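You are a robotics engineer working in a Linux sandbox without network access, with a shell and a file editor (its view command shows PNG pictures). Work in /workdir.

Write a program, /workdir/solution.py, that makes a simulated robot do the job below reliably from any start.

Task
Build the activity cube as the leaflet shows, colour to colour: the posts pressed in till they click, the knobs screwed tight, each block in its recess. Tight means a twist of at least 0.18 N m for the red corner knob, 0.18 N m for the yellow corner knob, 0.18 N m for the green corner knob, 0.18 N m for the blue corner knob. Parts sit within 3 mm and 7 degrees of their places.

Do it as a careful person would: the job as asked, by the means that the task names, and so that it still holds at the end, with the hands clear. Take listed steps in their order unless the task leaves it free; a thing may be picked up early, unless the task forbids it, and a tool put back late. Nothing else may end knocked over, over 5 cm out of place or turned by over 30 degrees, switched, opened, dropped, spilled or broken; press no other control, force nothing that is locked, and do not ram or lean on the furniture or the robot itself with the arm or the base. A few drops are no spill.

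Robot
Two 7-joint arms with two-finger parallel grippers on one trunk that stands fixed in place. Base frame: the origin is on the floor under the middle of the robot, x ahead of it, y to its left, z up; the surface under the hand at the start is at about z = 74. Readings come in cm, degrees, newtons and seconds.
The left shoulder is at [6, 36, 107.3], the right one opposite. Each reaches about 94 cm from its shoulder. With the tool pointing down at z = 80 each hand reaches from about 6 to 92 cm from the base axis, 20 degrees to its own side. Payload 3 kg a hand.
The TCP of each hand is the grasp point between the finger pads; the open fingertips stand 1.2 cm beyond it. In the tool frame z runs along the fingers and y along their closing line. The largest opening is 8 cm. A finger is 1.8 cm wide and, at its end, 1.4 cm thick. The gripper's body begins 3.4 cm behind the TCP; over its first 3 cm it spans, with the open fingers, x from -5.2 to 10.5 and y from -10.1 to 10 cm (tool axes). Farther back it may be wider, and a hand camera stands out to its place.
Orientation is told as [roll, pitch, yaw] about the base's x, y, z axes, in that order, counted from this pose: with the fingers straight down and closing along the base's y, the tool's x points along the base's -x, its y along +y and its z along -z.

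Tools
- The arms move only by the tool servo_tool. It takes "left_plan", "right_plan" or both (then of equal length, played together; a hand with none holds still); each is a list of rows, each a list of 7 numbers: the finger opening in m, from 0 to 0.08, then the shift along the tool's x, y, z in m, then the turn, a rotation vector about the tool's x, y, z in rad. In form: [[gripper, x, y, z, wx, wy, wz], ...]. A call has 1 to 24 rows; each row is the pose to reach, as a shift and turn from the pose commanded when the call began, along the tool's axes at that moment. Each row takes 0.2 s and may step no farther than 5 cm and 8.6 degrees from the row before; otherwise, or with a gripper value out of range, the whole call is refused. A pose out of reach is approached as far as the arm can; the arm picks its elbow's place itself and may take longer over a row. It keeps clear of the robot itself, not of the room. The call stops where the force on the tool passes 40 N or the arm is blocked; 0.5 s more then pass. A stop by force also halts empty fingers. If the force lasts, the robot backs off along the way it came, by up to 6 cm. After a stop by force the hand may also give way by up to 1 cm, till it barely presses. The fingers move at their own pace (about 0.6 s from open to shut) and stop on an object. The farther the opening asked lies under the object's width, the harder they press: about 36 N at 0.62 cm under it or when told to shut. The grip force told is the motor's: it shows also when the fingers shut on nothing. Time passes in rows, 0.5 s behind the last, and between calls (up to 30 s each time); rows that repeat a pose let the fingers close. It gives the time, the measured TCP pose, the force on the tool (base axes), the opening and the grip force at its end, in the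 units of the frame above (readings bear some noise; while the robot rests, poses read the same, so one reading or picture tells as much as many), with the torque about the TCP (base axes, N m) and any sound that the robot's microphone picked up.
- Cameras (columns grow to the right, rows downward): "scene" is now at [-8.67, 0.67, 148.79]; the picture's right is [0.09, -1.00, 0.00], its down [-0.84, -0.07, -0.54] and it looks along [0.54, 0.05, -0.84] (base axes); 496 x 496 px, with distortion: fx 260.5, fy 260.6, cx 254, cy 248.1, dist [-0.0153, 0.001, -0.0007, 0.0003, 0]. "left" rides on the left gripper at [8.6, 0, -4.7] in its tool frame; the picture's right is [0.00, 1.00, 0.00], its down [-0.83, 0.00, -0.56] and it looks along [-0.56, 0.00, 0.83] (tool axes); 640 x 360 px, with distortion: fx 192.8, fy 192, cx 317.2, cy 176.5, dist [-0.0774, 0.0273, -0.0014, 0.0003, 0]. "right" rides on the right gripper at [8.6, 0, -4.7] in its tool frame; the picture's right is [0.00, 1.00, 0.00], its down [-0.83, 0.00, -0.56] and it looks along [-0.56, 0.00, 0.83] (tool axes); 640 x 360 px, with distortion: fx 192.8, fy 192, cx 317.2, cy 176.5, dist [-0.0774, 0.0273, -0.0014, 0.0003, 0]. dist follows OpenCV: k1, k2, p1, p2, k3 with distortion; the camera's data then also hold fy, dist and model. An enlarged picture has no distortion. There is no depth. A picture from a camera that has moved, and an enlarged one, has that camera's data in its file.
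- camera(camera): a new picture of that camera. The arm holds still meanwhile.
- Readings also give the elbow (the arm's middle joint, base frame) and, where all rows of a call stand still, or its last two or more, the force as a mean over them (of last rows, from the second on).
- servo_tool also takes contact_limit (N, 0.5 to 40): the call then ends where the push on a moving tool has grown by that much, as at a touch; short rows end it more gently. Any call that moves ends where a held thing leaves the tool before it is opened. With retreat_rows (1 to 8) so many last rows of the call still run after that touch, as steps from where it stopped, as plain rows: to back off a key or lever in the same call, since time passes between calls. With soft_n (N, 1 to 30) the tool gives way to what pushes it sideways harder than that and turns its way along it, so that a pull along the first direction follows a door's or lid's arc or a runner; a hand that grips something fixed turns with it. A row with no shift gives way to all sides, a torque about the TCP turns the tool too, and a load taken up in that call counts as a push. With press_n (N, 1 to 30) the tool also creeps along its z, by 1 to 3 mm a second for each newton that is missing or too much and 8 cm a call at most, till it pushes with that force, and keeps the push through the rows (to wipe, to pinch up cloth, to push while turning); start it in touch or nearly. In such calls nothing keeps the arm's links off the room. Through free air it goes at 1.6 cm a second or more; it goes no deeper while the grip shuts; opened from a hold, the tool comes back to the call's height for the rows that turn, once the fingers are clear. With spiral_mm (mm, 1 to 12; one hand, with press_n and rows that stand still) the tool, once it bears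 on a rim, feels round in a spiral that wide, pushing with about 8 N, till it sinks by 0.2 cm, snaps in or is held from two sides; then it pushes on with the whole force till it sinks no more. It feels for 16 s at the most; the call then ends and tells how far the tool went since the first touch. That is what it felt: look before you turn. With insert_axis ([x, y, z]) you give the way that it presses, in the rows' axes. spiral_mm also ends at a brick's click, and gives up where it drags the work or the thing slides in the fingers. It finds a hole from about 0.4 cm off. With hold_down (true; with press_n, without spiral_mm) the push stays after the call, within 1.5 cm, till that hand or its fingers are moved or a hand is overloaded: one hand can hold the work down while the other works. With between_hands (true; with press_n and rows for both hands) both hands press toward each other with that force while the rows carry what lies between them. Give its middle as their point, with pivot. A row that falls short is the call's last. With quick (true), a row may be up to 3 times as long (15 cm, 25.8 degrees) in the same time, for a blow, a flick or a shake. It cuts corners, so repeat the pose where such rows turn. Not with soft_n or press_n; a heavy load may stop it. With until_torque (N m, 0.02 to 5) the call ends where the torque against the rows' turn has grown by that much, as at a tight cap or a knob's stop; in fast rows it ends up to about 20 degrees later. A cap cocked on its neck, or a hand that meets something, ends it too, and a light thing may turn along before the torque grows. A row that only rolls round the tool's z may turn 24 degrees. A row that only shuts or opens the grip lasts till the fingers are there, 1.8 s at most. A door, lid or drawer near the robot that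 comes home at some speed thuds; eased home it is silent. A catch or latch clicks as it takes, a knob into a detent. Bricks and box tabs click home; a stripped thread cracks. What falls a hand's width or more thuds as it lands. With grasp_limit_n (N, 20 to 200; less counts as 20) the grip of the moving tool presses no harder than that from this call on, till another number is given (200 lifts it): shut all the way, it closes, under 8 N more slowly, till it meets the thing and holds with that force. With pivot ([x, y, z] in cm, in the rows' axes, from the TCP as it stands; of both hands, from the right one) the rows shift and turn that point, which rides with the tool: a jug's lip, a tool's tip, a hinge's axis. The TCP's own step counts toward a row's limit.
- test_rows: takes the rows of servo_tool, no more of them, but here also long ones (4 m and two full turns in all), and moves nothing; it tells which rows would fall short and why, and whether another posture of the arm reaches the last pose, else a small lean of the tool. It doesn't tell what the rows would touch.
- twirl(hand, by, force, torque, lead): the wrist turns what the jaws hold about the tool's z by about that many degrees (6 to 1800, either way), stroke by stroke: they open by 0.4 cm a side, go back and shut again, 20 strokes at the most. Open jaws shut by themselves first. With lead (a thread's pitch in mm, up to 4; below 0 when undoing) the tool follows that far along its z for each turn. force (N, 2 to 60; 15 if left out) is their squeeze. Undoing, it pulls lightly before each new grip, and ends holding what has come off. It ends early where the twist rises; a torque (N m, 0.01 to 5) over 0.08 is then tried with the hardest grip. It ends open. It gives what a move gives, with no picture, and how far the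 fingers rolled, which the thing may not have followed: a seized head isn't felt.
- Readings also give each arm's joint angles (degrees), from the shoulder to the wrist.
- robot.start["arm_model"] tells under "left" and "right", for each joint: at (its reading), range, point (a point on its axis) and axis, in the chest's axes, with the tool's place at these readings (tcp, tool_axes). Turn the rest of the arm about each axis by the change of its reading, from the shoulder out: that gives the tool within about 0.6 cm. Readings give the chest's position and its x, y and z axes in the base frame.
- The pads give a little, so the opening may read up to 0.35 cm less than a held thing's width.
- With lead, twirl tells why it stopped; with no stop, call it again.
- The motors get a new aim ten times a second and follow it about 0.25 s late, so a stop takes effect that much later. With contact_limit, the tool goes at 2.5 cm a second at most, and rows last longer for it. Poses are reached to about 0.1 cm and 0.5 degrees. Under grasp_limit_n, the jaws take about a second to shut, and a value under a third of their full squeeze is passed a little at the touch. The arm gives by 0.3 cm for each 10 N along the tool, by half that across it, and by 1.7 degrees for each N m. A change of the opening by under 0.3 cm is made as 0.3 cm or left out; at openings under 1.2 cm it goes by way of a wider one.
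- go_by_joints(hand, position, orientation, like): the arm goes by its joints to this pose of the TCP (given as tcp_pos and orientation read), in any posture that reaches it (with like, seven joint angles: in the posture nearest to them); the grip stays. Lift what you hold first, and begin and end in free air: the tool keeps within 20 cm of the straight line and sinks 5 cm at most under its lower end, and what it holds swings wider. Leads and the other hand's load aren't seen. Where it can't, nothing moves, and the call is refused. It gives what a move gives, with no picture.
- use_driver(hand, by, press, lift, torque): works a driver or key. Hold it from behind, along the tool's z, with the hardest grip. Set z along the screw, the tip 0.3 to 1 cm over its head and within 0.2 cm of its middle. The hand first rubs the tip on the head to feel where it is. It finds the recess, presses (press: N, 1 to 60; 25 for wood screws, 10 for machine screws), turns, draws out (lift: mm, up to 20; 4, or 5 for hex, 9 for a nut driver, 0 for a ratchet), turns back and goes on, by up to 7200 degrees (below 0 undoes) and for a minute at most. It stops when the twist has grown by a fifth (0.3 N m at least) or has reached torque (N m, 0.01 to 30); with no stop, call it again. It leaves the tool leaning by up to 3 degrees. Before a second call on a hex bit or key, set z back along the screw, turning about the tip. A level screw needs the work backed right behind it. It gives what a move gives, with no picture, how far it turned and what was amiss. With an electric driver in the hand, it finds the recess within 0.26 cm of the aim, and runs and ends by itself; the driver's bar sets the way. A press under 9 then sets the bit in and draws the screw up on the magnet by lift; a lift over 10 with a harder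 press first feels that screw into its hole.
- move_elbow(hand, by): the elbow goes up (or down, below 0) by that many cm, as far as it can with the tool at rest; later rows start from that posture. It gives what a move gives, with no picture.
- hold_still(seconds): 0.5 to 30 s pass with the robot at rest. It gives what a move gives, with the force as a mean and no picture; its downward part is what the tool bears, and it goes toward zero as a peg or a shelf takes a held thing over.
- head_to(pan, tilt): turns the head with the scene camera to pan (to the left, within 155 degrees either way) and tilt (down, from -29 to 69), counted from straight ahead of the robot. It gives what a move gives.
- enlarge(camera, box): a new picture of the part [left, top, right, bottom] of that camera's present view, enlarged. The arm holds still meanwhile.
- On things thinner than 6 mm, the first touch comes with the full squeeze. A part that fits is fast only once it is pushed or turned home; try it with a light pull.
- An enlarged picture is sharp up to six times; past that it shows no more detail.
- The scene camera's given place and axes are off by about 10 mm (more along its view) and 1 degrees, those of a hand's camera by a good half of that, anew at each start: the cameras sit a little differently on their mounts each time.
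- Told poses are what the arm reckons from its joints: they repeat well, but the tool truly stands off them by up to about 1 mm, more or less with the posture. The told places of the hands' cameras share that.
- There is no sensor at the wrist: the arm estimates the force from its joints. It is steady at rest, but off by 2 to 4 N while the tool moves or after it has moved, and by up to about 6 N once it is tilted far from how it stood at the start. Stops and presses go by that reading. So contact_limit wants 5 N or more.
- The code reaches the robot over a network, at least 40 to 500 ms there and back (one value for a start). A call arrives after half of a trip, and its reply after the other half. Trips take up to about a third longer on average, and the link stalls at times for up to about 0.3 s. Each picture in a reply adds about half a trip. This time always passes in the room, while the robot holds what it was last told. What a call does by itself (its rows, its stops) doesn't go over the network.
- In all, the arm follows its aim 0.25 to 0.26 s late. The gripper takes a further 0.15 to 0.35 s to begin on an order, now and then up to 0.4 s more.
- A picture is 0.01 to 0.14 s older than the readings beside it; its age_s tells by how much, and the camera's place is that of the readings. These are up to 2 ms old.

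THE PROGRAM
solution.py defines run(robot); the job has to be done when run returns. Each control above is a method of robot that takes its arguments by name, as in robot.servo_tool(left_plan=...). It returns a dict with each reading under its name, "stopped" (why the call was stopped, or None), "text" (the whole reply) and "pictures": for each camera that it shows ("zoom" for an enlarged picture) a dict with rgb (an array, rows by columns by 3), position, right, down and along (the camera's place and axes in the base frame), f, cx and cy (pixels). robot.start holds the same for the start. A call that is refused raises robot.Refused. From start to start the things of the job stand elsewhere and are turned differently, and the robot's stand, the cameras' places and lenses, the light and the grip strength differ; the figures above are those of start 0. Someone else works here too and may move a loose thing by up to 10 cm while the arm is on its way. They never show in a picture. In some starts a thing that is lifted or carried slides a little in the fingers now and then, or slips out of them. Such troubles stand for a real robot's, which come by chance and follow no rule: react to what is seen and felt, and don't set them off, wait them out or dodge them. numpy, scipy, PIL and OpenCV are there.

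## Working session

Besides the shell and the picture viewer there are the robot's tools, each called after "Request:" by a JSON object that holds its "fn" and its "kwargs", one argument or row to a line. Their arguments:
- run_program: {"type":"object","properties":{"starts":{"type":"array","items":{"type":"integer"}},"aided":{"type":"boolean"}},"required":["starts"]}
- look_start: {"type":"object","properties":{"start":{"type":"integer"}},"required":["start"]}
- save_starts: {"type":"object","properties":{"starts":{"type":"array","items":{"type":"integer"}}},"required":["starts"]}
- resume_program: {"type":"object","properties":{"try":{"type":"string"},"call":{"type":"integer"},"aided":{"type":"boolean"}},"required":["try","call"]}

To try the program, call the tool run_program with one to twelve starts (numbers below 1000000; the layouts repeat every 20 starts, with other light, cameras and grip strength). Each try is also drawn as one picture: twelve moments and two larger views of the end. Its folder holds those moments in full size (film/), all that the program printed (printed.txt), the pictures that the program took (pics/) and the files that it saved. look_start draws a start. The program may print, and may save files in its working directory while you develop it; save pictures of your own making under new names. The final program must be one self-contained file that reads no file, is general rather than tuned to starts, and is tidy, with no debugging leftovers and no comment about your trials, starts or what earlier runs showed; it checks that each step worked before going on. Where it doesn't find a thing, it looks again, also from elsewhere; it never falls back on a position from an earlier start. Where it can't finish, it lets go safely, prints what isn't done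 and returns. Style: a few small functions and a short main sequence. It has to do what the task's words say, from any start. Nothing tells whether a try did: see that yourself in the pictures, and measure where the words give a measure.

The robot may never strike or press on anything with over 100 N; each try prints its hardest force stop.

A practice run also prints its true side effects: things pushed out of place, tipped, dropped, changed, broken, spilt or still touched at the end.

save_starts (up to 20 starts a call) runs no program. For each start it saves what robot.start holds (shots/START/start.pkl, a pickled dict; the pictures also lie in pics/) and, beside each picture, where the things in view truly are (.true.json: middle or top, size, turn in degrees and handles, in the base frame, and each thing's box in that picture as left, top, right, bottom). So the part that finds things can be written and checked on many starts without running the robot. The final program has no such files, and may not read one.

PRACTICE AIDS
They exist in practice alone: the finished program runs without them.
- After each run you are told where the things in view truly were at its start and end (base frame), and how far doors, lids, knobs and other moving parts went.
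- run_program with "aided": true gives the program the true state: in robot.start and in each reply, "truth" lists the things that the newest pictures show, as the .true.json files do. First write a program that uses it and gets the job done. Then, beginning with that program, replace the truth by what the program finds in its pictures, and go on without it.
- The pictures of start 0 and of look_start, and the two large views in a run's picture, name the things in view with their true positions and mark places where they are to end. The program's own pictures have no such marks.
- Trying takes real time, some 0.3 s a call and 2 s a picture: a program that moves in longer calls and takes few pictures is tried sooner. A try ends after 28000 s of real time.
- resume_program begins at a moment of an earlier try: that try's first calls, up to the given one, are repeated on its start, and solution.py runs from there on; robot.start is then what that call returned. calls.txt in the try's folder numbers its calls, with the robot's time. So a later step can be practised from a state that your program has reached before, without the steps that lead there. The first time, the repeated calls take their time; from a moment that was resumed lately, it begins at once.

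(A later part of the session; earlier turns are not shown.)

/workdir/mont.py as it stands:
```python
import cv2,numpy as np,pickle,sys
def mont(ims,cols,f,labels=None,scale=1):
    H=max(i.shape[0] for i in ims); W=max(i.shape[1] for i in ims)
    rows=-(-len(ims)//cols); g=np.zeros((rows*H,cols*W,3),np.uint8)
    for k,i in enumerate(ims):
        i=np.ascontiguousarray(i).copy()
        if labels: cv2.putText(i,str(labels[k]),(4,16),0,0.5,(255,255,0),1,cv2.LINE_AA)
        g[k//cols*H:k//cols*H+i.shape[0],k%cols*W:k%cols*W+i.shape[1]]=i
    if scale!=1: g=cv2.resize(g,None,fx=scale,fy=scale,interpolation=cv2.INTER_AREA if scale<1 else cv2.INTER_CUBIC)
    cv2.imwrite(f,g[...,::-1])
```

```bash
cd /workdir && sed -n 460,900p cube.py
```

```text
class Arm(Eye):
    """One arm with its gripper and camera."""

    def __init__(self, robot, side):
        super().__init__(robot, side, robot.start["pictures"][side])
        self.side, self.sign, self.reply = side, 1 if side == "left" else -1, robot.start
        self.easy_yaw, self.mount = -50 * self.sign, inv(self.pose) @ camera_pose(self.lens)
        self.opening, self.holding, self.parked, self.clicked = 8.0, None, False, False

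    @property
    def told(self):
        return self.pose @ self.mount

    @property
    def pose(self):
        return tool(*self.reply[self.side + "_tcp_pos"], *self.reply[self.side + "_orientation"][::-1])

    @property
    def width(self):
        return self.reply[self.side + "_width"]

    def call(self, name, **arguments):
        try:
            self.reply, self.parked = getattr(self.robot, name)(**arguments), False
        except self.robot.Refused as refusal:
            raise Setback(f"the robot refused a move: {refusal}") from None
        self.clicked |= "snap" in self.reply["text"]
        stopped = self.reply["stopped"] or ""
        if self.holding and ("left the tool" in stopped or self.width < self.holding - 0.45):
            self.holding = None
            raise Slip("it slipped out of the fingers")
        return stopped

    def rows(self, steps):
        return np.array([[self.opening / 100, *(s[:3] / 100), *np.radians(s[3:])] for s in steps]).tolist()

    def play(self, steps, **options):
        return self.call("servo_tool", **{self.side + "_plan": self.rows(steps)}, **options)

    def leaned(self, pose):
        """The pose, leaned outward about the TCP where the arm could not fold tightly enough for it."""
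        offset = pose[:3, 3] - SHOULDER * (1, self.sign, 1)
        hinge = np.array([-offset[1], offset[0], 0]) / norm(offset[:2])
        for lean in np.arange(0, 25, 0.5):
            turn = Rotation.from_rotvec(lean * hinge, degrees=True)
            along = turn.apply(pose[:3, 2])
            if norm(offset - WRIST_BACK * along + WRIST_IN * np.cross(hinge, along)) > FOLDED:
                break
        return nudge([*pose[:3, 3], *lean * hinge]) @ frame(*-pose[:3, 3]) @ pose

    def go(self, target, stride=4.0, rest=2, **options):
        """Straight to the pose. Only a move with a contact limit may end early; then it tells so."""
        target = self.leaned(target)
        for _ in range(8):
            step = step_of(inv(self.pose) @ target)
            count = int(max(1, np.ceil(norm(step[:3]) / stride), np.ceil(norm(step[3:]) / 8)))
            stopped = self.play([step * min(1, (k + 1) / count) for k in range(count + rest)][:24], **options)
            require(not stopped or "contact_limit" in options, "the arm was stopped on its way: " + stopped)
            if stopped or count + rest <= 24:
                break
        require(stopped or norm(target[:3, 3] - self.pose[:3, 3]) < 3, "the place is out of reach")
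        return bool(stopped)

    def reaches(self, poses):
        """Whether the arm could go through these poses from where it is."""
        steps = [step_of(inv(self.pose) @ pose) for pose in poses]
        reply = self.robot.test_rows(**{self.side + "_plan": self.rows(steps)})
        return self.side + " hand would fall short" not in reply

    def settle(self, target, tip):
        """Goes to the pose and corrects till the point `tip` of the tool is there."""
        self.go(target)
        for _ in range(3):
            off = carry(target, tip) - carry(self.pose, tip)
            if norm(off[:2]) < 0.04:
                return
            self.go(frame(*0.8 * off) @ self.pose)
        require(norm(off) < 0.3, "the place is out of reach")

    def lower(self, by, stride, limit):
        """Down till it touches something; tells whether it did."""
        return self.go(frame(z=-by) @ self.pose, stride, rest=1, contact_limit=limit)

    def rise(self, height, slack=0.5):
        if self.pose[2, 3] < height - slack:
            self.go(frame(z=height - self.pose[2, 3]) @ self.pose, 1.5 if self.holding else 4, rest=0)

    def travel(self, target, height):
        """Up to the height, across, and down to the pose, turning the wrist the way it has room."""
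        self.rise(height)
        if abs(wrap(yaw_of(self.pose) - self.easy_yaw) - wrap(yaw_of(target) - self.easy_yaw)) > 170:
            self.go(tool(*self.pose[:3, 3], self.easy_yaw), rest=0)
        if target[2, 3] < height - 0.5:
            self.go(frame(z=height - target[2, 3]) @ target, rest=0)
        self.go(target)

    def park(self):
        """Out of the head camera's way, and back to the upright posture that the arm drifts from as it works."""
        if not self.parked:
            place, wrist = [42, 45 * self.sign, 105], self.reply[self.side + "_joint angles"][-1]
            self.rise(100)
            if not WRIST_FREE[0] < wrist < WRIST_FREE[1]:
                self.go(self.pose @ frame(yaw=np.clip(wrist, *WRIST_FREE) - wrist), rest=0)
            if self.reaches([tool(*place)]):
                self.go(tool(*place))
            with suppress(Setback):
                self.call("go_by_joints", hand=self.side, position=place, orientation=[0, 0, 0],
                          like=[14 * self.sign, -30, 0, 152, 0, 58, 14 * self.sign])
        self.parked = True

    def grip(self, opening, **options):
        self.opening, self.holding = opening, None
        return self.play([np.zeros(6)] * 4, **options)

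    def take(self, width):
        self.grip(0)
        require(abs(self.width - width) < 0.3, "the fingers did not close on it")
        self.holding, self.clicked = width, False

    def drag(self, top, shift):
        """Sets the shut fingertips on the top of a thing and slides it under a light push; `shift` is in tool axes."""
        self.opening = 0
        self.travel(frame(z=2.2) @ top, self.pose[2, 3])
        self.grip(0)
        require(self.lower(2, 0.15, 5), "it is no longer where it was")
        self.play([np.r_[shift, 0, 0, 0] * share for share in np.linspace(0.1, 1, 12)], press_n=4)
        self.rise(top[2, 3] + 4)

    def insert(self, held, there, depth, play, spirals):
        """Lowers the held thing into its place; tells whether it went home.

        If it meets the rim, it is pushed once for each of `spirals`, feeling round by that many mm."""
        def gap():
            return (inv(there) @ self.pose @ held)[2, 3]

        self.settle(there @ frame(z=depth + 0.4) @ inv(held), held[:3, 3])
        touched = self.lower(gap() + 1.3, 0.12, 8)
        for spiral in spirals:
            if gap() > play and not self.clicked:
                self.play([np.zeros(6)] * 5, press_n=8, **({"spiral_mm": spiral} if spiral else {}))
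                if play < gap() < depth - 0.8:
                    self.lower(gap() + 1.3, 0.12, 8)
        aside = norm((inv(there) @ self.pose @ held)[:2, 3])
        return self.clicked or touched and -0.9 < gap() < play and aside < 0.55

    def twirl(self, by, lead, **options):
        """Turns what stands between the fingers; tells whether the twist stopped it, and how far it went."""
        width, self.holding = self.holding or self.opening - 1.5, None
        stopped = self.call("twirl", hand=self.side, by=by, lead=lead, **options)
        require(self.width > width - 0.5, "it fell off its thread")
        turned = abs(self.reply["fingers rolled"])
        self.grip(width + 1.5)
        return "twist" in stopped, turned

    def fingers(self):
        """Room round both fingers, where no outline can be trusted."""
        inner = self.width / 2 - 0.1
        return [carry(self.pose, box((-1.05, 1.05), (s * inner, s * (inner + 1.8)), (-4, 1.35))) for s in (-1, 1)]

    def calibrate(self, shape, pose):
        """Finds how the camera really sits on the hand from views of a thing that lies still; returns its pose."""
        seen = []
        for x, y, height, yaw in ((-3, 0, 27, 0), (-1, 9, 17, 0), (-1, -8, 17, 0), (-1, 0, 17, 70), (-7, 0, 17, 0),
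                                  (1, 2, 17, -90), (-8, 2, 25, -90), (0, 0, 22, -170), (0, 0, 22, -45)):
            self.go(tool(pose[0, 3] + x, pose[1, 3] + y * self.sign, TABLE + height, yaw * self.sign), rest=3)
            view = self.look(shape, pose, 1.5 if seen else 4)
            there, share = seek(view, shape, pose, 5, 10, (1, 1, 1, 2, 2, 5))
            require(share > 0.4, "the base is not where it was seen")
            pose = pose if seen else frame(*there[:2, 3], TABLE, yaw_of(there))
            marks = trace(view, shape, there, 0.12)
            seen.append((view, marks[marks[:, 7] > 0][::2]))

        def errors(step):
            return np.concatenate([misfit(v, m, pose @ nudge(step[6:]), v.told @ nudge(step[:6])) for v, m in seen])

        weights = np.concatenate([marks[:, 8] for _, marks in seen])
        step = adjust(errors, weights, (3, 3, 3, 6, 6, 6, 3, 3, 0, 0, 0, 10), 0.05)
        require(np.percentile(np.abs(errors(step)), 85) < 0.1, "the views of the base disagree")
        self.fix = nudge(step[:6])
        self.balance(view, there)
        return pose @ nudge(step[6:])


# ---------------------------------------------------------------- the parts

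class Part:
    """shape, grasp: in its own frame, foot at z = 0. seat: in the cube's frame. period: turn that changes nothing."""
    stand_off = (0, 0, 9)       # from the grasp to the first look at it
    last_look = 3.0             # height over the grasp of the last look
    pick_yaw = place_yaw = 0    # of the right hand, where nothing is in its way; the left one mirrors them
    drift, swivel = 0.04, 0.3   # how far it may sit shifted across the fingers, and turned about them
    pivot = 0                   # and how far it may have swung between them
    play = 0.4                  # it is in if it ends no higher over its seat than this
    spirals = (0, 3, 4)         # how it is helped over the rim of its seat
    tries = 3                   # how often it is offered to its seat before it is taken anew
    loose = True                # it waits in no holder, so it may stand on the tray or beside it
    shortfalls = (0.3, 0.3)     # for each round of tries to take it: how far over the grasp the fingers may stop
    askew = 35                  # how far the closing jaws can turn it, once it has toppled
    spots = box((0,), (0,), (0.4, 1))   # where it may then be held: from the grasp, in the tool's axes
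    tips = (0, -15, 15, -28, 28)        # and how far from upright it may be set down
    berth = []                  # the bodies that may stand round the place where it waits

    @property
    def waiting(self):
        """Its shape where it waits on the tray."""
        return getattr(self, "stand", self.shape)

    @property
    def colour(self):
        return self.shape[0][0]

    def trim(self, change, bumped):
        """How far to correct its place along the tool's x, after it was seen to have moved by `change` in the hand."""
        return 0

    def footing(self, views, pose, landing):
        """How much speaks for this end of the toppled part being its foot."""
        return pose[2, 2]

    def fasten(self, arm, there):
        pass

    def added_to(self, model, seat):
        """The cube's model with this part in it."""
        return model + moved(self.shape, seat)


class Post(Part):
    period, width, entry, play, loose = 90, 2.2, 1.2, 0.35, False
    last_look, drift, shortfalls = 5.0, 0, (0.3,)
    askew, spots, tips = 48, box((0,), (0,), (0.4, 1.6, 4, 6.5, 8)), (0, -90, 90)
    grasp = tool(z=9.1)

    def __init__(self, colour):
        self.name, self.seat = colour + " post", frame(*6.8 * np.array(CORNERS[colour]), 0.8)
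        rib = np.vstack([box((.36, 1.1), (.36, 1.1), (0, 9.13)), box((.52, 1.1), (.52, 1.1), (9.63,))])
        core, foot = box((-.6, .6), (-.6, .6), (0, 9.63)), box((-1.1, 1.1), (-1.1, 1.1), (0, 1.2))
        self.shape = [(colour, body) for body in [rib * (i, j, 1) for i, j in CORNERS.values()] + [core, foot]]
        self.shape.append((None, prism(8, [(9.63, .5), (12.1, .5)])))
        self.stand = [(colour, np.maximum(body, (-9, -9, 2.1))) for colour, body in self.shape[:5]]
        self.stand += [self.shape[-1], (None, box((-2, 2), (-2, 2), (0, 2.3)))]

    def footing(self, views, pose, landing):
        """How much the pictures differ from their surroundings where it would have its stud."""
        contrast = 0
        for view in views:
            line, depth = view.project(carry(pose, box((0,), (0,), np.linspace(10.3, 11.7, 8))))
            across = (line[-1] - line[0])[::-1] * (1, -1)
            across *= view.f / depth.mean() / (norm(across) + 1e-9)
            strip = sample(view.rgb, line[:, None] + np.array([-0.85, -0.3, 0, 0.3, 0.85])[:, None] * across)
            contrast += np.minimum(*[norm(strip[:, 1:4] - strip[:, [k]], axis=2).max(1) for k in (0, 4)]).mean()
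        return contrast

    def fasten(self, arm, there):
        for _ in range(2):
            for push in (12, 17, 22, 26, 30, 30):
                if not arm.clicked:
                    arm.play([np.zeros(6)] * 5, press_n=push)
            if not arm.clicked:
                arm.lower(1.5, 0.07, 40)
            if arm.clicked:
                return
            arm.grip(self.width + 0.8)
            arm.take(self.width)
        raise Setback("it did not click")


class Panel(Part):
    period, width, entry, play, loose = 180, 0.6, 8.5, 1.2, False
    drift, pivot, spirals, tries, shortfalls = 0.3, 4, (), 5, (0.3,)
    stand_off, pick_yaw, place_yaw = (0, -7, 8), 90, 45
    askew, spots, tips = 72, box((-4.7, -3.3, -1.6, 0, 1.6, 3.3, 4.7), (0,), (0.5, 1.9, 3.3, 4.7, 6.1)), (0, -90, 90)
    grasp = tool(z=7.5, yaw=90)
    berth = [box((6.2 * slot - 1.2, 6.2 * slot + 1.2), (2.6 * side, 4 * side), (0, 2.6))
             for slot in range(-3, 4) for side in (-1, 1)] + [box((-23, 23), (-19, 19), (0, 0.7))]

    def __init__(self, colour, x, y):
        self.name, self.seat = colour + " panel", frame(6.8 * x, 6.8 * y, 2.0, 90 * y)
        board = box((-.28, .28), (-6.1, 6.1), (0, 8.4))
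        faces = [(colour, box((x,), (-6.07, 6.07), (0.03, 8.37))) for x in (-.28, .28)]
        rims = [("wood", board[side]) for side in (board[:, 2] > 0, board[:, 1] > 0, board[:, 1] < 0)]
        self.shape = faces + rims + [(None, board)]

    def trim(self, change, bumped):
        """Seen edge-on, a small shift is mostly the camera's error. An end that met a post has been swung up by it."""
        if bumped:
            return 0.1 * np.sign(change[4]) * (abs(change[4]) > 0.15)
        return -np.clip(0.65 * (change[0] + self.grasp[2, 3] * np.radians(change[4])), -0.11, 0.11)

    def footing(self, views, pose, landing):
        return -norm(pose[:3, 3] - landing)

    def added_to(self, model, seat):
        return model + moved(self.shape[-1:], seat)


class Lid(Part):
    name, period, width, entry, swivel = "lid", 360, 2.35, 2.4, 3
    grasp, seat = tool(z=3.1), frame(z=10.5)
    shape = plate(1.42, 6.8, 1.745) + [(None, prism(12, [(1.4, 1.2), (4, 1.2)]))]

    def added_to(self, model, seat):
        return moved(self.shape, seat)


class Knob(Part):
    period, width, entry, play, spirals = 45, 2.6, 1.0, 0.95, (0,)
    pick_yaw = place_yaw = 90
    grasp, shortfalls = tool(z=1.4), (0.3, 0.95)        # the second round may stop on the tray's rim

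    def __init__(self, colour):
        self.name, self.seat = colour + " knob", frame(*6.8 * np.array(CORNERS[colour]), 11.92)
        self.shape = [(colour, prism(8, [(0, 1.14), (.22, 1.357), (1.55, 1.357), (1.84, 1.18), (2, .7)], 22.5))]

    def footing(self, views, pose, landing):
        return fit(views, self.shape, pose, TOPPLED)[1]

    def fasten(self, arm, there):
        """Starts it under a light push, and turns it down its six turns till a second try finds it tight too.

        One that binds much sooner sits askew and is begun again."""
        arm.play([step_of(frame(yaw=max(0, turn))) for turn in range(-30, 140, 10)], press_n=7)
        rolled, stops, lead = 130, 0, 1.25
        for _ in range(10):
            torque, force = (0.3, 15) if rolled < 2600 else (0.25, 40) if rolled < 4200 else (0.2, 40)
            tight, turned = arm.twirl(1800, lead, torque=torque, force=force)
            rolled, lead = rolled + turned, 0.2
            if tight and rolled < 1500:
                rolled, lead = max(0, rolled - arm.twirl(-rolled, -1.25)[1]), 1.25
                continue
            arm.go(tool(*arm.pose[:2, 3], there[2, 3] + 1.5, yaw_of(arm.pose) + 45))
            stops += tight
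            if tight and (stops > 1 or arm.twirl(60, lead, torque=0.2, force=40)[0]):
                return
        require(stops, "it did not get tight")


class Block(Part):
    entry, play = 0.8, 0.3

    def __init__(self, colour, sides, radius, x, y):
        self.name, self.seat, self.period = colour + " block", frame(x, y, 11.12), 360 / sides
        turn, inner = 45 * (sides == 4), radius * np.cos(np.pi / sides)
        bevel = radius * (1 - 0.1 / inner)
        self.shape = [(colour, prism(sides, [(0, bevel), (.1, radius), (2.9, radius), (3, bevel)], turn))]
        if sides == 3:
            self.width, self.grasp = radius + inner, tool((radius - inner) / 2, 0, 2.6, 90)
        else:
            self.width, self.grasp = 2 * inner, tool(z=2.6)
        self.pick_yaw, self.place_yaw = 90, 90 * bool(y)


BASE = plate(2.0, 3.94, 1.11)
PARTS = ([Post(colour) for colour in CORNERS]
         + [Panel("pink", 0, 1), Panel("teal", 1, 0), Panel("purple", 0, -1), Panel("orange", -1, 0), Lid()]
         + [Knob(colour) for colour in CORNERS]
         + [Block("yellow", 6, 1.668, 0, 5), Block("green", 3, 2.086, 4.65, 0),
            Block("blue", 4, 1.904, 0, -5), Block("red", 32, 1.47, -5, 0)])


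# ---------------------------------------------------------------- the work

class Bench:
    """The robot, and what it knows of the cube: its pose and what it looks like so far."""

    def __init__(self, robot):
        self.left, self.right = self.arms = Arm(robot, "left"), Arm(robot, "right")
        self.head = Head(robot)
        self.model, self.cube, self.home = BASE, None, None
        self.levels = dict.fromkeys(PARTS, TRAY)        # the height of what each part stands on

    def surveys(self, shape, period, z, possible):
        """Likely poses of the shape, each from new pictures: of the head camera, and of the hands' from the sides."""
        for cameras in ([self.head] * 2, [self.head] * 2, self.arms, [self.head] * 2, self.arms):
            for arm in self.arms:
                arm.park()
            pose = likeliest(cameras, shape, period, z, possible)
            if pose is not None:
                yield pose

    def find_cube(self):
        pose = next(self.surveys(self.model, 360, TABLE, lambda *_: True), None)
        require(pose is not None, "the cube is not to be seen")
        self.cube = pose

    def on_table(self, spot):
        """Whether what seems to be there is neither on the floor nor a picture on the leaflet behind the cube."""
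        x, y = spot[:2] - self.home
        return x > -25 and (x < 13 or abs(y) > 25)

    def in_the_open(self, view, pose):
        """Whether it is on the table, and no part of the cube."""
        top = np.vstack([body for _, body in self.model])[:, 2].max()
        cube = carry(self.cube, box((-8.8, 8.8), (-8.8, 8.8), (0, top)))
        return self.on_table(pose[:3, 3]) and not blocked(view.pose[:3, 3], carry(pose, [[0, 0, 1]]), cube)[0]

    def track(self, arm, hidden=()):
        """Measures the cube with this hand's camera; tells whether it was there."""
        view, hidden = arm.look(self.model, self.cube), arm.fingers() + list(hidden)
        guess = frame(*self.cube[:2, 3], TABLE, yaw_of(self.cube))
        pose, share = fit(view, self.model, guess, (1, 1, 0.05, 0, 0, 5), hidden)
        if share < 0.6:
            pose, share = max((pose, share), seek(view, self.model, guess, 3, 10, hidden=hidden), key=lambda f: f[1])
        if share > 0.45:
            self.cube = pose
        return share > 0.45

    def sight_cube(self, arm):
        """Measures the cube from above with an empty hand, and looks for it first if it has been moved."""
        for _ in range(2):
            (self.left if arm is self.right else self.right).park()
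            arm.opening = 8.0
            arm.travel(self.cube @ tool(z=CLEAR + 2.5 - TABLE), CLEAR + 2)
            if self.track(arm):
                return
            self.find_cube()
        raise Setback("the cube cannot be made out")

    def calibrate(self, arm):
        self.find_cube()
        self.head.balance(self.head.look(BASE, self.cube, 2), self.cube)
        seen, self.cube = self.cube, arm.calibrate(BASE, self.cube)
        self.head.agree(seen, self.cube)
        self.home = self.cube[:2, 3]

    def overreach(self):
        """How far the cube has to come nearer for both hands to reach all its corners."""
        posts = carry(self.cube, box((-6.8, 6.8), (-6.8, 6.8), (0,)))
        return (posts[:, 0] - 6 - np.sqrt(REACH ** 2 - (posts[:, 1] + 36) ** 2)).max()

    def draw_near(self, arm):
        """Slides the bare base toward the robot, with two fingers behind its far edge."""
        for _ in range(4):
            self.sight_cube(arm)
            if self.overreach() < 0.5:
                return
            behind = frame(*self.cube[:3, 3], wrap(yaw_of(self.cube), 90)) @ tool(10.5, 0, 1.8)
            arm.travel(frame(z=3) @ behind, CLEAR - 5)
            require(not arm.lower(3, 0.5, 10), "something is in the way behind the base")
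```

```bash
cd /workdir && sed -n 900,1352p cube.py
```

```text
            require(not arm.lower(3, 0.5, 10), "something is in the way behind the base")
            pull = self.overreach() + 0.3
            arm.go(frame(-pull - 0.8) @ arm.pose, 0.4, contact_limit=20)
            arm.go(frame(1) @ arm.pose)
            self.cube = frame(-pull) @ self.cube
        raise Setback("the base stays out of reach")

    def turned(self, part, pose, yaw, avoid_cube=False):
        """The turns of the part that look alike; first those that give the hand this yaw and room beside the cube."""
        def cost(option):
            hand = option @ part.grasp
            gaps = np.abs(carry(inv(self.cube) @ hand, HAND)[:, :2]).max(1) - 8.8
            return abs(wrap(yaw_of(hand) - yaw)) + 100 * avoid_cube * max(0, 1 - gaps.min())

        return sorted((pose @ frame(yaw=a) for a in np.arange(0, 360, max(part.period, 22.5))), key=cost)


def sight(bench, arm, part, pose, enough=(0.65, 0.5)):
    """The hand camera's view of the part from above and its pose in that view, if it stands near this pose."""
    arm.opening = part.width + 1.6
    for needed in enough:
        pose = bench.turned(part, pose, -arm.sign * part.pick_yaw, part.loose)[0]
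        arm.travel(pose @ part.grasp @ frame(*np.multiply(part.stand_off, (1, -1, -1))), CLEAR + 2)
        view = arm.look(part.waiting, pose, 4)
        pose, share = seek(view, part.waiting, pose, 4, min(part.period / 2, 60), hidden=arm.fingers())
        if share > needed:
            return view, pose
        if share < 0.25:
            break
    return None


def locate(bench, part):
    """The arm that is to take the part, and its sighting of it."""
    empty = []

    def possible(view, pose):
        return bench.in_the_open(view, pose) and all(norm(pose[:2, 3] - place) > 1.5 for place in empty)

    for guess in bench.surveys(part.waiting, part.period, bench.levels[part], possible):
        arm = bench.left if guess[1, 3] > bench.cube[1, 3] else bench.right
        sighting = sight(bench, arm, part, guess)
        if sighting:
            return arm, sighting
        empty.append(guess[:2, 3])
    raise Setback("it is not to be seen")


def sight_again(bench, arm, part, pose):
    sighting = sight(bench, arm, part, pose)
    require(sighting, "it is no longer where it was")
    return sighting


def reach_for(bench, arm, part, sighting, choice):
    """Takes a last look from close by and lowers the open fingers round the part, unless they bump; gives its pose."""
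    pose = bench.turned(part, sighting[1], -arm.sign * part.pick_yaw, part.loose)[choice]
    hand = pose @ part.grasp
    arm.travel(frame(z=part.last_look) @ hand, arm.pose[2, 3])
    view = arm.look(part.waiting, pose)
    pose, share = fit(view, part.waiting, pose, hidden=arm.fingers())
    if share < 0.55:
        sought = seek(view, part.waiting, pose, 2, 15, hidden=arm.fingers())
        pose, share = max((pose, share), sought, key=lambda f: f[1])
    require(share > 0.33 and norm(pose[:2, 3] - sighting[1][:2, 3]) < 1.6, "it is no longer where it was")
    lift = lift_between([sighting, (view, pose)])
    if part.loose and 0.25 < abs(lift) < 2.5:
        ray = pose[:3, 3] + (0, 0, 1.2) - view.pose[:3, 3]
        pose, _ = fit(view, part.waiting, frame(*ray * lift / ray[2]) @ pose, hidden=arm.fingers())
    pose = bench.turned(part, pose, yaw_of(hand))[0]
    arm.settle(frame(z=2.5) @ pose @ part.grasp, (0, 0, 0))
    arm.go(pose @ part.grasp, 0.4, rest=1, contact_limit=10)
    return pose


def make_room(bench, arm, part, pose):
    """Slides the part along the fingers' closing line, away from another that is in a finger's way; gives its pose."""
    hand = bench.turned(part, pose, -arm.sign * part.pick_yaw, True)[0] @ part.grasp
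    others = neighbours(part, [arm.look(part.shape, pose, 6)], pose[:3, 3])
    across, along, _ = np.vstack([np.zeros((0, 3)), *bodies(others, inv(hand))]).T
    in_the_way = along[(np.abs(across) < 1.5) & (np.abs(along) < part.width / 2 + 2.4)]
    if not len(in_the_way):
        return pose
    shift, top = np.array([0, -2.5 * np.sign(in_the_way.mean()), 0]), np.vstack(bodies(part.shape, pose))[:, 2].max()
    arm.drag(frame(z=top - hand[2, 3]) @ hand, shift)
    return frame(*hand[:3, :3] @ shift) @ pose


def pick(bench, arm, part, sighting):
    """Takes the part that was sighted, from a side that has room; returns its pose as it stood and in the hand."""
    arm.opening = part.width + 1.6
    for shortfall in part.shortfalls:
        for choice in range(min(5, round(360 / part.period))):
            pose = reach_for(bench, arm, part, sighting, choice)
            off = step_of(inv(arm.pose) @ pose @ part.grasp)
            if off[2] < shortfall:
                arm.take(part.width)
                return pose, nudge(off * (1, 0, 1, 0, 1, 0)) @ inv(part.grasp)
            sighting = sight_again(bench, arm, part, pose)
        if part.loose:
            sighting = sight_again(bench, arm, part, make_room(bench, arm, part, sighting[1]))
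    raise Setback("the fingers find no room beside it")


def in_hand(arm, part, held, doubt):
    """The part's pose in the hand as the hand's camera shows it now; it may have slid down between the fingers."""
    view = arm.look(part.shape, arm.pose @ held, 1.5)
    hand = view.told @ inv(arm.mount)
    pose, share = hand, 0.0
    tight = np.array([part.drift, .1, .4, .3, part.pivot, part.swivel])
    for slack in [tight, np.maximum(tight, (.2, 0, 0, 0, 2, 0))][doubt:]:
        for slide in (0, 0.5, 1, 1.5) if share < 0.55 else ():
            found = fit(view, moved(part.shape, held), hand @ frame(z=slide), slack, arm.fingers(), 0.5)
            if found[1] > share + 0.04:
                pose, share = found
    require(share > 0.3, "it cannot be made out in the hand")
    return inv(hand) @ pose @ held


def hover(bench, arm, part, held, seat):
    """Brings the held part over its seat, a panel beside it, and measures the cube from there."""
    aside = frame(*seat[:2, 3] * 0.6 * isinstance(part, Panel), part.entry + 2.5)
    for _ in range(3):
        arm.travel(bench.cube @ aside @ seat @ inv(held), CLEAR + part.grasp[2, 3])
        if isinstance(part, Lid) or bench.track(arm, bodies(part.shape, arm.pose @ held)):
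            return
        bench.find_cube()
    raise Setback("the cube cannot be made out")


def place(bench, arm, part, held):
    """Sets the held part into its seat; returns the seat in the cube's frame."""
    seat = inv(bench.cube) @ bench.turned(part, bench.cube @ part.seat, -arm.sign * part.place_yaw)[0]
    trim = np.eye(4)
    for attempt in range(part.tries):
        hover(bench, arm, part, held, seat)
        before, held = held, in_hand(arm, part, held, attempt == 1)
        trim[0, 3] += part.trim(step_of(held @ inv(before)), attempt > 0)
        if isinstance(part, Panel):
            arm.go(bench.cube @ seat @ frame(z=part.entry + 2.5) @ inv(trim @ held), rest=0)
        if arm.insert(trim @ held, bench.cube @ seat, part.entry, part.play, part.spirals):
            return seat
    raise Setback("it does not go into its place")


def put_back(arm, part, held, source):
    """Returns the held part to where it was taken, or else sets it down where the hand is."""
    try:
        arm.travel(source @ frame(z=4) @ inv(held), CLEAR + part.grasp[2, 3])
        with suppress(Setback):
            held = in_hand(arm, part, held, False)
        arm.insert(held, source, 2.7, 0.5, (0,) if part.loose else part.spirals)
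    except Setback:
        if arm.holding:
            arm.lower(arm.pose[2, 3] - TABLE, 0.3, 8)
    arm.grip(part.width + 1.4)


def astray(bench, arm, part, seat):
    """Looks at the part that was let go. Gives nothing if it sits in its seat, and else the view and its pose."""
    before, bench.model = bench.model, part.added_to(bench.model, seat)
    for height in (6, 10):
        spot = (bench.cube if isinstance(part, Panel) else bench.cube @ seat)[:2, 3]
        level = (bench.cube @ seat @ part.grasp)[2, 3] + height + 2 * isinstance(part, Panel)
        arm.travel(tool(*spot, level, yaw_of(arm.pose)), level)
        bench.track(arm)
        there = bench.cube @ seat
        view = arm.look(part.shape, there, 1.5)
        hidden = arm.fingers() + ([] if isinstance(part, Lid) else bodies(before, bench.cube))
        pose, share = max((fit(view, part.shape, there @ frame(z=z), (.2, .2, .5, 2, 2, 10), hidden)
                           for z in (0, 0.8)), key=lambda found: found[1])
        off = step_of(inv(there) @ pose)
        if share > 0.45 and np.all(np.abs([*off[:5], wrap(off[5], part.period)]) < (.4, .4, .3, 4, 4, 7)):
            return None
    bench.model = before
    require(share > 0.4, "it is not in its place")
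    return view, frame(*pose[:3, 3], yaw_of(pose))


# ---------------------------------------------------------------- a part that has toppled

APPROACH = [frame(z=-back) for back in (5, 2.5, 0)]
ASKEW = [frame(z=0.6) @ nudge([0, 0, 0, tilt, 0, twist]) @ frame(z=-0.6)
         for tilt, twist in product(range(-70, 71, 10), range(-60, 61, 15))]


def look_round(bench, arm, spot):
    """Wide views of the spot from five sides."""
    views, arm.opening = [], 8.0
    for turn in (144, 72, 0, -72, -144):
        hand = tool(*spot[:2], CLEAR + 3, arm.easy_yaw + turn) @ frame(3)
        with suppress(Setback):
            arm.travel(frame(min(0, bench.home[0] + 9 - hand[0, 3])) @ hand, CLEAR + 3)
            views.append(arm.look([(None, box(*[(-4, 4)] * 3))], frame(*spot), 9))
    return views


def neighbours(part, views, spot):
    """The shape of the later parts that the views show waiting near the spot."""
    shape = []
    for other in PARTS[PARTS.index(part) + 1:]:
        turn = min(other.period / 2, 60) if other.loose and other.period < 360 else 15
        roughs = [(*next(search(view, other.waiting, frame(*spot[:2], TRAY), 22, turn)), view) for view in views]
        found = [seek(view, other.waiting, rough, 2, 5, LEANING) for rough, score, view in roughs if score > 0.04]
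        pose, share = max(found, key=lambda f: f[1], default=(None, 0))
        if share > (0.75 if other.colour == part.colour else 0.4):
            shape += moved(other.shape, pose)
    return shape


def pose_among(part, views, known, landing):
    """The pose of a part that lies any way round near where it landed, and the share of its outline that agrees."""
    found = [(view, patch, view.ground(patch, TRAY + 3))
             for view in views for patch in patches(view, part.colour, known)]
    found = [(view, patch, at.mean(0), cv2.contourArea(np.float32(at[:, :2]))) for view, patch, at in found
             if norm(at.mean(0) - landing) < 25]
    require(found, "it is not to be seen")
    spot = max(found, key=lambda f: f[3])[2]
    points = np.vstack([body for colour, body in part.shape if colour == part.colour])
    near = {view: [patch for seen, patch, at, _ in found if seen is view and norm(at - spot) < 3 + np.ptp(points) / 2]
            for view in views}
    roughs = tumbled([(view, np.vstack(near[view])) for view in views if near[view]], points, spot)[:8]
    hidden = bodies(known, frame())
    pose, share = max((fit(views, part.shape, rough, TOPPLED, hidden) for rough in roughs), key=lambda f: f[1])
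    over = pose @ frame(z=points[:, 2].max(), roll=180)
    return max(pose, over, key=lambda end: part.footing(views, end, landing)), share


def examine(bench, arm, part, landing):
    """The pose of a part that has fallen, and the shape of what stands round it."""
    built = moved(sum((moved(done.shape, done.seat) for done in PARTS[:PARTS.index(part)]), BASE), bench.cube)
    spot = landing + (0, 0, 3)
    for _ in range(2):
        views = look_round(bench, arm, spot)
        known = built + neighbours(part, views, spot)
        pose, share = pose_among(part, views, known, landing)
        aimed, spot = spot, np.vstack(bodies(part.shape, pose)).mean(0)
        if share > 0.5 and norm(spot[:2] - aimed[:2]) < 6:
            break
    require(share > 0.33, "it cannot be made out where it fell")
    return pose, known


class Clutter:
    """The heights of what stands on the table: these bodies, and the leaflet behind the cube's first place."""

    def __init__(self, known, home):
        leaflet = [box((14.5 + k, 35 - k), (-25, 21), (0, 3 * k + 3)) + (*home, TABLE) for k in range(10)]
        heights = np.full((800, 800), TABLE, np.float32)
        for body in sorted(leaflet + known, key=lambda body: body[:, 2].max()):
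            cv2.fillConvexPoly(heights, cv2.convexHull(self.cells(body)), float(body[:, 2].max()))
        self.near, self.wide = cv2.dilate(heights, np.ones((3, 3))), cv2.dilate(heights, np.ones((7, 7))).clip(RIM)

    @staticmethod
    def cells(points):
        return np.int32(4 * (points[:, :2] + (50, 100))).clip(0, 799)

    def room(self, hand, opening):
        """How high the gripper's body stands over all that, up to 2 cm; below 0 if something is in its way."""
        def over(heights, points):
            points = carry(hand, points)
            return (points[:, 2] - heights[tuple(self.cells(points).T[::-1])]).min()

        return min(2, over(self.wide, WRIST)) if over(self.near, JAWS * (1, opening / 2 + 1.4, 1)) > 0.2 else -1


def holds(part):
    """Cost and pose of the tool on the part, swung about the closing line, for all holds that keep it off the palm."""
    corners = np.vstack(bodies(part.shape, frame()))
    for turn, spot, flip, swing, back in product(np.arange(0, 180, max(part.period, 45)), part.spots, (0, 180),
                                                 range(-180, 180, 10), (0, 0.6)):
        hold = frame(yaw=turn) @ part.grasp @ frame(*spot, flip, swing) @ frame(z=-back)
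        if carry(inv(hold), corners)[:, 2].min() > -3.1:
            yield back + (1 + hold[2, 2]) / 2, hold


def pickups(part, pose, hold, clutter):
    """Cost, pose and opening of a hand that comes square on, or so little askew that the jaws right the part."""
    corners = np.vstack([body for colour, body in part.shape if colour])
    bulk = box(*[np.linspace(a, b, int((b - a) / 0.3) + 2) for a, b in zip(corners.min(0), corners.max(0))])
    bulk = bulk[norm(bulk - hold[:3, 3], axis=1) < 5]
    for turn in ASKEW:
        hand, askew = pose @ hold @ turn, np.degrees(np.arccos(min(1, turn[1, 1])))
        if askew < part.askew and hand[2, 2] < 0.1 and abs(hand[2, 1]) < 0.7:
            x, y, z = carry(inv(hold @ turn), bulk).T
            between = (np.abs(x) < 1.1) & (z < 1.35)
            hand, opening = hand @ frame(y=(y[between].min() + y[between].max()) / 2), np.ptp(y[between]) + 1.2
            if opening < 8 and clutter.room(hand, opening) > 0:
                room = min(clutter.room(hand @ step, opening) for step in APPROACH)
                spin = abs(np.cross(carry(inv(hold), corners.mean(0)), turn[:3, 1])[1]) * askew / 80
                if room > 0:
                    yield askew / 10 + spin + 2 * max(0, z[between].min() + 0.8) - 0.7 * room, hand, opening


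def setdowns(part, hold, clearing, clutter):
    """Cost and pose of the part in the clearing: upright, on an edge from where it falls upright, or on its side."""
    corners = np.vstack(bodies(part.shape, frame()))
    for yaw, tip in product(range(0, 360, 45), part.tips):
        pose = frame(*clearing, yaw) @ hold @ frame(pitch=tip) @ inv(hold)
        pose[:3, 3] += clearing - np.r_[carry(pose, corners).mean(0)[:2], carry(pose, corners)[:, 2].min()]
        room = clutter.room(pose @ hold, part.width + 1.6)
        if room > 0:
            yield abs(tip) / 20 - room / 2, pose


def pinch(arm, part, hand):
    """Comes in along the fingers, shuts them, and lifts, so that the part turns square between them."""
    arm.travel(frame(z=6) @ hand @ APPROACH[0], HIGH)
    for target, stride in ((hand @ APPROACH[0], 0.5), (hand, 0.3)):
        if arm.go(target, stride, rest=1, contact_limit=10) and norm(arm.pose[:3, 3] - target[:3, 3]) > 0.6:
            arm.go(arm.pose @ APPROACH[1])
            raise Setback("the fingers bumped into something")
    arm.grip(0)
    arm.go(frame(z=10) @ hand, 1.0)
    arm.take(part.width)


class Rescue:
    """Gets a part back on its foot that was taken from `source` and left the fingers over `landing`."""

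    def __init__(self, bench, arm, part, source, landing):
        self.bench, self.arm, self.part, self.source, self.landing = bench, arm, part, source, landing
        self.station = tool(48, 28 * arm.sign, HIGH, arm.easy_yaw)
        self.clearing = np.r_[bench.home + (-4, 52 * arm.sign), TABLE]
        self.tried = []

    def plan(self, pose, known):
        """The hand's pose and opening to take the fallen part, and the part's poses in the hand and set down."""
        arm, part, home, options, verdicts = self.arm, self.part, self.bench.home, [], {}
        clutter = Clutter(bodies(known, frame()) + [carry(self.source, body) for body in part.berth], home)
        trays = Clutter([box((-14, 20), (-40, 40), (0, 13)) + (*home, TABLE)], home)
        for awkward, hold in holds(part):
            rests = list(setdowns(part, hold, self.clearing, trays))
            for cost, hand, opening in pickups(part, pose, hold, clutter) if rests else ():
                cost += awkward + 3 * sum(norm(hand[:3] - old[:3]) < 1.5 for old in self.tried)
                options += [(cost + more, hand, opening, inv(hold), rest) for more, rest in rests]

        def within_reach(*way):
            key = tuple((way[-1][:3, :3] * 4).round().ravel()), len(way)
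            if key not in verdicts and len(verdicts) < 80:
                verdicts[key] = arm.reaches([frame(z=HIGH - way[0][2, 3]) @ way[0], *way])
            return verdicts.get(key)

        arm.travel(self.station, HIGH)
        for _, hand, opening, held, rest in sorted(options, key=lambda option: option[0]):
            if within_reach(hand @ APPROACH[0], hand) and within_reach(rest @ inv(held)):
                self.tried.append(hand)
                return hand, opening, held, rest
        raise Setback("the hand finds no way to it")

    def set_down(self, held, pose):
        """Puts the held part on bare table in or near this pose and lets it settle; returns where it stands."""
        arm = self.arm
        try:
            arm.travel(self.station, HIGH)
            arm.travel(tool(*self.clearing[:2] - (5, 17 * arm.sign), HIGH), HIGH)
            view = arm.look([(None, box((-14, 14), (-14, 14), (0,)))], frame(*self.clearing))
            pose = frame(*bare_spot(view, self.clearing) - self.clearing) @ pose
            arm.travel(self.station, HIGH)
            arm.travel(frame(z=4) @ pose @ inv(held), HIGH)
            arm.lower(7, 0.25, 7)
        finally:
            self.landing = np.r_[(arm.pose @ held)[:2, 3], TRAY]
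        for gap in (0.7, 1.6):
            arm.grip(self.part.width + gap)
        arm.rise(HIGH)
        arm.go(self.station)
        return frame(z=TABLE - pose[2, 3]) @ pose

    def sighting(self):
        """A new sighting of the part, which is stood up first if it has toppled."""
        bench, arm, part = self.bench, self.arm, self.part
        sighting = sight(bench, arm, part, self.source, (0.72,))
        for _ in range(5):
            if sighting:
                break
            pose, known = examine(bench, arm, part, self.landing)
            if pose[2, 2] < 0.998:
                hand, arm.opening, held, rest = self.plan(pose, known)
                try:
                    pinch(arm, part, hand)
                    pose = self.set_down(held, rest)
                except Setback as trouble:
                    print("Setback:", trouble)
                    arm.grip(min(8.0, arm.width + 1.4))
                    continue
            sighting = pose[2, 2] > 0.8 and sight(bench, arm, part, frame(*pose[:3, 3], yaw_of(pose)))
        require(sighting, "it cannot be stood up")
        bench.levels[part] = sighting[1][2, 3]
        return sighting


# ---------------------------------------------------------------- the sequence

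def install(bench, part):
    """Finds the part, takes it to its seat and makes sure that it is in."""
    if isinstance(part, Lid):
        bench.sight_cube(bench.left)
    arm, sighting = locate(bench, part)
    for _ in range(4):
        source, held = pick(bench, arm, part, sighting)
        try:
            seat = place(bench, arm, part, held)
            part.fasten(arm, bench.cube @ seat)
        except Setback as trouble:
            require(arm.holding or isinstance(trouble, Slip), trouble)
            if arm.holding:
                put_back(arm, part, held, source)
            require(not isinstance(part, Lid), trouble)
            print("Setback:", trouble)
            sighting = Rescue(bench, arm, part, source, np.r_[(arm.pose @ held)[:2, 3], TRAY]).sighting()
            continue
        arm.grip(part.width + 1.4)
        if isinstance(part, (Post, Knob)):
            bench.model = part.added_to(bench.model, seat)
            return
        sighting = astray(bench, arm, part, seat)
        if not sighting:
            return
    raise Setback("it does not stay in its place")


def persist(bench, step, subject):
    """Does the step, and does it anew after a setback."""
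    for attempts_left in (4, 3, 2, 1, 0):
        try:
            return step(subject)
        except Setback as trouble:
            print("Setback:", trouble)
            for arm in bench.arms:
                if not arm.parked:
                    arm.grip(min(8.0, arm.width + 1.4))
            if not attempts_left:
                raise


def build(bench, todo):
    try:
        persist(bench, bench.calibrate, bench.right)
        persist(bench, bench.calibrate, bench.left)
        persist(bench, bench.draw_near, bench.left)
        while todo:
            persist(bench, lambda part: install(bench, part), todo[0])
            todo.pop(0)
    except Setback as trouble:
        print(f"Stopped, as {trouble}. Not done:", ", ".join(part.name for part in todo))
    for arm in bench.arms:
        with suppress(Setback):
            arm.park()


def run(robot):
    build(Bench(robot), list(PARTS))
```

```bash
cd /workdir && cat dev.py hem.py exp.py show.py
```

```text
"""logging wrapper"""
import sys,pickle,time,os,cv2,numpy as np
sys.path.insert(0,'/workdir')
import cube as C
np.set_printoptions(suppress=True,precision=2,linewidth=200)
LOG=[];SEEN=[];T=[0]
def log(*a): LOG.append('%4d '%T[0]+' '.join(str(x) for x in a))
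def wrap(owner,name,after):
    f=getattr(owner,name)
    def g(*a,**k):
        r=f(*a,**k); after(r,sys._getframe(1),*a,**k); return r
    setattr(owner,name,g)
_call=C.Arm.call
def call(self,name,**k):
    try: return _call(self,name,**k)
    finally:
        r=self.reply; T[0]=r['time_s']
        extra=[l for l in r['text'].split('\n') if not l.startswith(('time_s','left','right','chest','head','stop'))]
        opt={a:b for a,b in k.items() if 'plan' not in a and a!='hand'}
        st=(r['stopped'] or '').replace('the force on the tool changed by as much as was asked','TOUCH').replace('; the commanded pose is now the measured one','')
        if 'TOUCH' in st: st=st[:st.index('TOUCH')+5]
        line=(self.side[0],name[:5],opt or '',r[self.side+'_tcp_pos'],r[self.side+'_orientation'],'F',r[self.side+'_contact_force'],'w',self.width,st[:200],extra or '')
        log('!' if (st and 'TOUCH' not in st) or extra else ('.' if opt else ' '),*line)
C.Arm.call=call
def after_fit(r,fr,view,shape,guess,slack=None,hidden=(),reach=None):
    who=fr.f_code.co_name
    while who in('seek','<genexpr>'): fr=fr.f_back; who=fr.f_code.co_name
    if who in('calibrate',) or isinstance(view,list): return
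    log('  fit',who,len(SEEN),C.step_of(r[0])[[0,1,2,5]] if who!='in_hand' else '','d',C.step_of(C.inv(guess)@r[0]),round(r[1],2))
    SEEN.append(dict(who=who,view=pack(view),shape=shape,guess=guess,pose=r[0],hidden=list(hidden),slack=slack,share=r[1],part=PART[0]))
_vinit=C.View.__init__
def vinit(s,p,fix,gain=1): _vinit(s,p,fix,gain); s.raw,s.gain=np.uint8(p['rgb']),gain
C.View.__init__=vinit
def pack(v):
    if not hasattr(v,'packed'): v.packed=dict(png=cv2.imencode('.jpg',v.raw,[cv2.IMWRITE_JPEG_QUALITY,97,cv2.IMWRITE_JPEG_SAMPLING_FACTOR,cv2.IMWRITE_JPEG_SAMPLING_FACTOR_444])[1],told=v.told,pose=v.pose,f=v.f,centre=v.centre,gain=v.gain)
    return v.packed
def unpack(d,M=C):
    p=d['told']; return M.View(dict(rgb=cv2.imdecode(d['png'],1),position=p[:3,3],right=p[:3,0],down=p[:3,1],along=p[:3,2],f=d['f'],cx=d['centre'][0]+.5,cy=d['centre'][1]+.5),C.inv(p)@d['pose'],d.get('gain',1))
PART=['']
N=[0];STATES=[];MARK=False
def freeze(b):
    r=b.left.robot
    for o in (b.left,b.right,b.head): o.robot=None
    keep=[a.reply for a in b.arms]
    for a in b.arms: a.reply={k:v for k,v in a.reply.items() if k!='pictures'}
    try: return pickle.dumps(b)
    finally:
        for o in (b.left,b.right,b.head): o.robot=r
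        for a,k in zip(b.arms,keep): a.reply=k
class Counter:
    def __init__(s,r): s._r=r
    def __getattr__(s,n):
        v=getattr(s._r,n)
        if n in('start','Refused') or not callable(v): return v
        def g(*a,**k): N[0]+=1; return v(*a,**k)
        return g
def resumed(folder,index,count=99):
    """main that goes on from a saved state"""
    st=pickle.load(open(folder+'/states.pkl','rb'))[index]
    def main(robot):
        b=pickle.loads(st['bench'])
        for o in (b.left,b.right,b.head): o.robot=robot
        N[0]=st['call']
        names=[p.name for p in C.PARTS]
        C.Bench.calibrate=C.Bench.draw_near=lambda s,a: None
        b.levels=dict.fromkeys(C.PARTS,C.TRAY); C.build(b,C.PARTS[names.index(st['part']):][:count])
    return main
def hook():
    wrap(C,'fit',after_fit)
    wrap(C,'astray',lambda r,fr,b,a,p,s: log('=  astray' if r else '   sits',p.name,C.step_of(C.inv(b.cube@s)@max(SEEN[-2:],key=lambda e:e['share'])['pose']),round(max(e['share'] for e in SEEN[-2:]),2)))
    wrap(C,'in_hand',lambda r,fr,a,p,h,d: log('=  held',p.name,C.step_of(r@C.inv(h)),d))
    wrap(C,'lift_between',lambda r,fr,s: log('   lift',round(r,2)))
    wrap(C,'likeliest',lambda r,fr,c,*a: log('   likeliest',type(c[0]).__name__,None if r is None else C.step_of(r)[[0,1,5]]))
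    wrap(C.Arm,'calibrate',lambda r,fr,s,*a: log('=  calib',s.side,C.step_of(s.fix),C.step_of(r),s.gain))
    wrap(C.Arm,'insert',lambda r,fr,a,h,t,*_: log('=  insert',PART[0],r,C.step_of(C.inv(t)@a.pose@h)))
    f=C.install
    def install(b,p):
        PART[0]=p.name; b.right.play([np.zeros(6)]) if MARK else None; log('= ',p.name,'call',N[0])
        STATES.append(dict(call=N[0],part=p.name,bench=freeze(b))); return f(b,p)
    C.install=install
    C.print=lambda *a: (log('!!',*a),print('%d'%T[0],PART[0],*a))
def run(robot,main=None):
    hook(); t=time.process_time()
    try: (main or C.run)(Counter(robot))
    finally:
        print('cpu',round(time.process_time()-t))
        open('log.txt','w').write('\n'.join(LOG)+'\n'); pickle.dump(SEEN,open('seen.pkl','wb')); pickle.dump(STATES,open('states.pkl','wb'))
"""scenario: before each knob/block is installed, the robot itself drags it to a tight place"""
import sys; sys.path.insert(0,'/workdir')
import numpy as np, pickle, dev, cube as C
from cube import frame,tool,inv,norm
def run(robot):
    rng=np.random.default_rng(int(abs(robot.start['left_tcp_pos'][0]*1000+robot.start['right_tcp_pos'][1]*77))%100000)
    def main(robot):
        inner=C.install; done=set()
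        def install(b,p):
            if isinstance(p,(C.Knob,C.Block)) and p.name not in done:
                done.add(p.name)
                try: setup(b,p)
                except C.Setback as e: print('setup failed',e)
            return inner(b,p)
        def setup(b,p):
            arm,(view,pose)=C.locate(b,p)
            view=arm.look(p.shape,pose,14)
            others=[o for o in C.PARTS[C.PARTS.index(p)+1:] if type(o) is type(p)]
            near=[]
            for o in others:
                q,sh=C.seek(view,o.shape,frame(*pose[:3,3]),16,o.period/2)
                if sh>.5: near.append((norm(q[:2,3]-pose[:2,3]),o,q))
            here=pose[:2,3]
            if isinstance(p,C.Knob):
                dy=rng.uniform(-.3,1.9)
                if p.colour=='yellow' and rng.random()<.6: target=here+(-rng.uniform(1.2,2.4),dy); what='end rim'
                elif near:
                    _,o,q=min(near,key=lambda n:n[0]); gap=rng.uniform(.3,1.2)
                    dy=rng.uniform(-.3,1.9); dx=np.sqrt((2.7+gap)**2-dy**2)
                    target=q[:2,3]+(dx*np.sign(here[0]-q[0,3]),dy); what='%s gap %.2f dy %.2f'%(o.colour,gap,dy)
                else: target=here+(0,rng.choice([-.6,2.0])); what='wall'
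            else:
                if not near: return
                _,o,q=min(near,key=lambda n:n[0]); gap=rng.uniform(.4,1.2); a=np.radians(rng.uniform(-100,-10))
                target=q[:2,3]+(3.4+gap)*np.array([np.cos(a),np.sin(a)]); what='%s gap %.2f at %.0f'%(o.colour,gap,np.degrees(a))
            top=np.vstack(C.bodies(p.shape,pose))[:,2].max()
            way=[target-here]
            if isinstance(p,C.Block): way=[np.array([target[0]-here[0],0]),np.array([0,target[1]-here[1]])]
            for w in way:
                hand=tool(*here,top,-arm.sign*90)
                arm.drag(hand,hand[:3,:3].T@np.r_[w,0]); here=here+w
            s=C.sight(b,arm,p,frame(*here,74.4))
            dev.log('=  hem',p.name,what,'wanted',target,'got',s and C.step_of(s[1])[[0,1,5]])
        C.install=install
        C.run(robot)
    dev.run(robot,main)
import sys; sys.path.insert(0,'/workdir')
import dev
def run(robot): dev.run(robot,dev.resumed('/workdir/runs/039_start90',10,1))
"""python show.py RUN[_START] idx idx ... -> my/a.png"""
import sys,glob,pickle,cv2,numpy as np
sys.path.insert(0,'/workdir')
import cube as C, dev
from mont import mont
def folder(run):
    a=str(run).split('_'); return glob.glob(f'/workdir/runs/{int(a[0]):03d}_start'+(a[1] if len(a)>1 else '*'))[0]
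def load(run): return pickle.load(open(folder(run)+'/seen.pkl','rb'))
def draw(view,shape,pose,hidden=()):
    im=view.rgb.clip(0,255).astype(np.uint8).copy(); m=C.trace(view,shape,pose,.12,hidden)
    if len(m)==0: return im
    at=view.project(C.carry(pose,m[:,:3]))[0]; e=np.abs(C.misfit(view,m,pose)); close=.03+view.project(pose[:3,3])[1]/view.f
    for a,k,x in zip(at,m,e): cv2.circle(im,tuple(np.int32(a*8)),8,(255,255,255) if k[7] and x<close else ((0,255,255) if k[7] else (0,0,0)),-1,cv2.LINE_AA,3)
    return im
if __name__=='__main__':
    S=load(sys.argv[1]); I=[int(a) for a in sys.argv[2:]]
    ims=[draw(dev.unpack(S[i]['view']),S[i]['shape'],S[i]['pose'],S[i]['hidden']) for i in I]
    mont(ims,2 if len(I) in(2,4) else 3,'/workdir/my/a.png',[f"{i} {S[i]['who']} {S[i]['part']} {S[i]['share']:.2f}" for i in I],scale=1 if len(I)<5 else .75)
```

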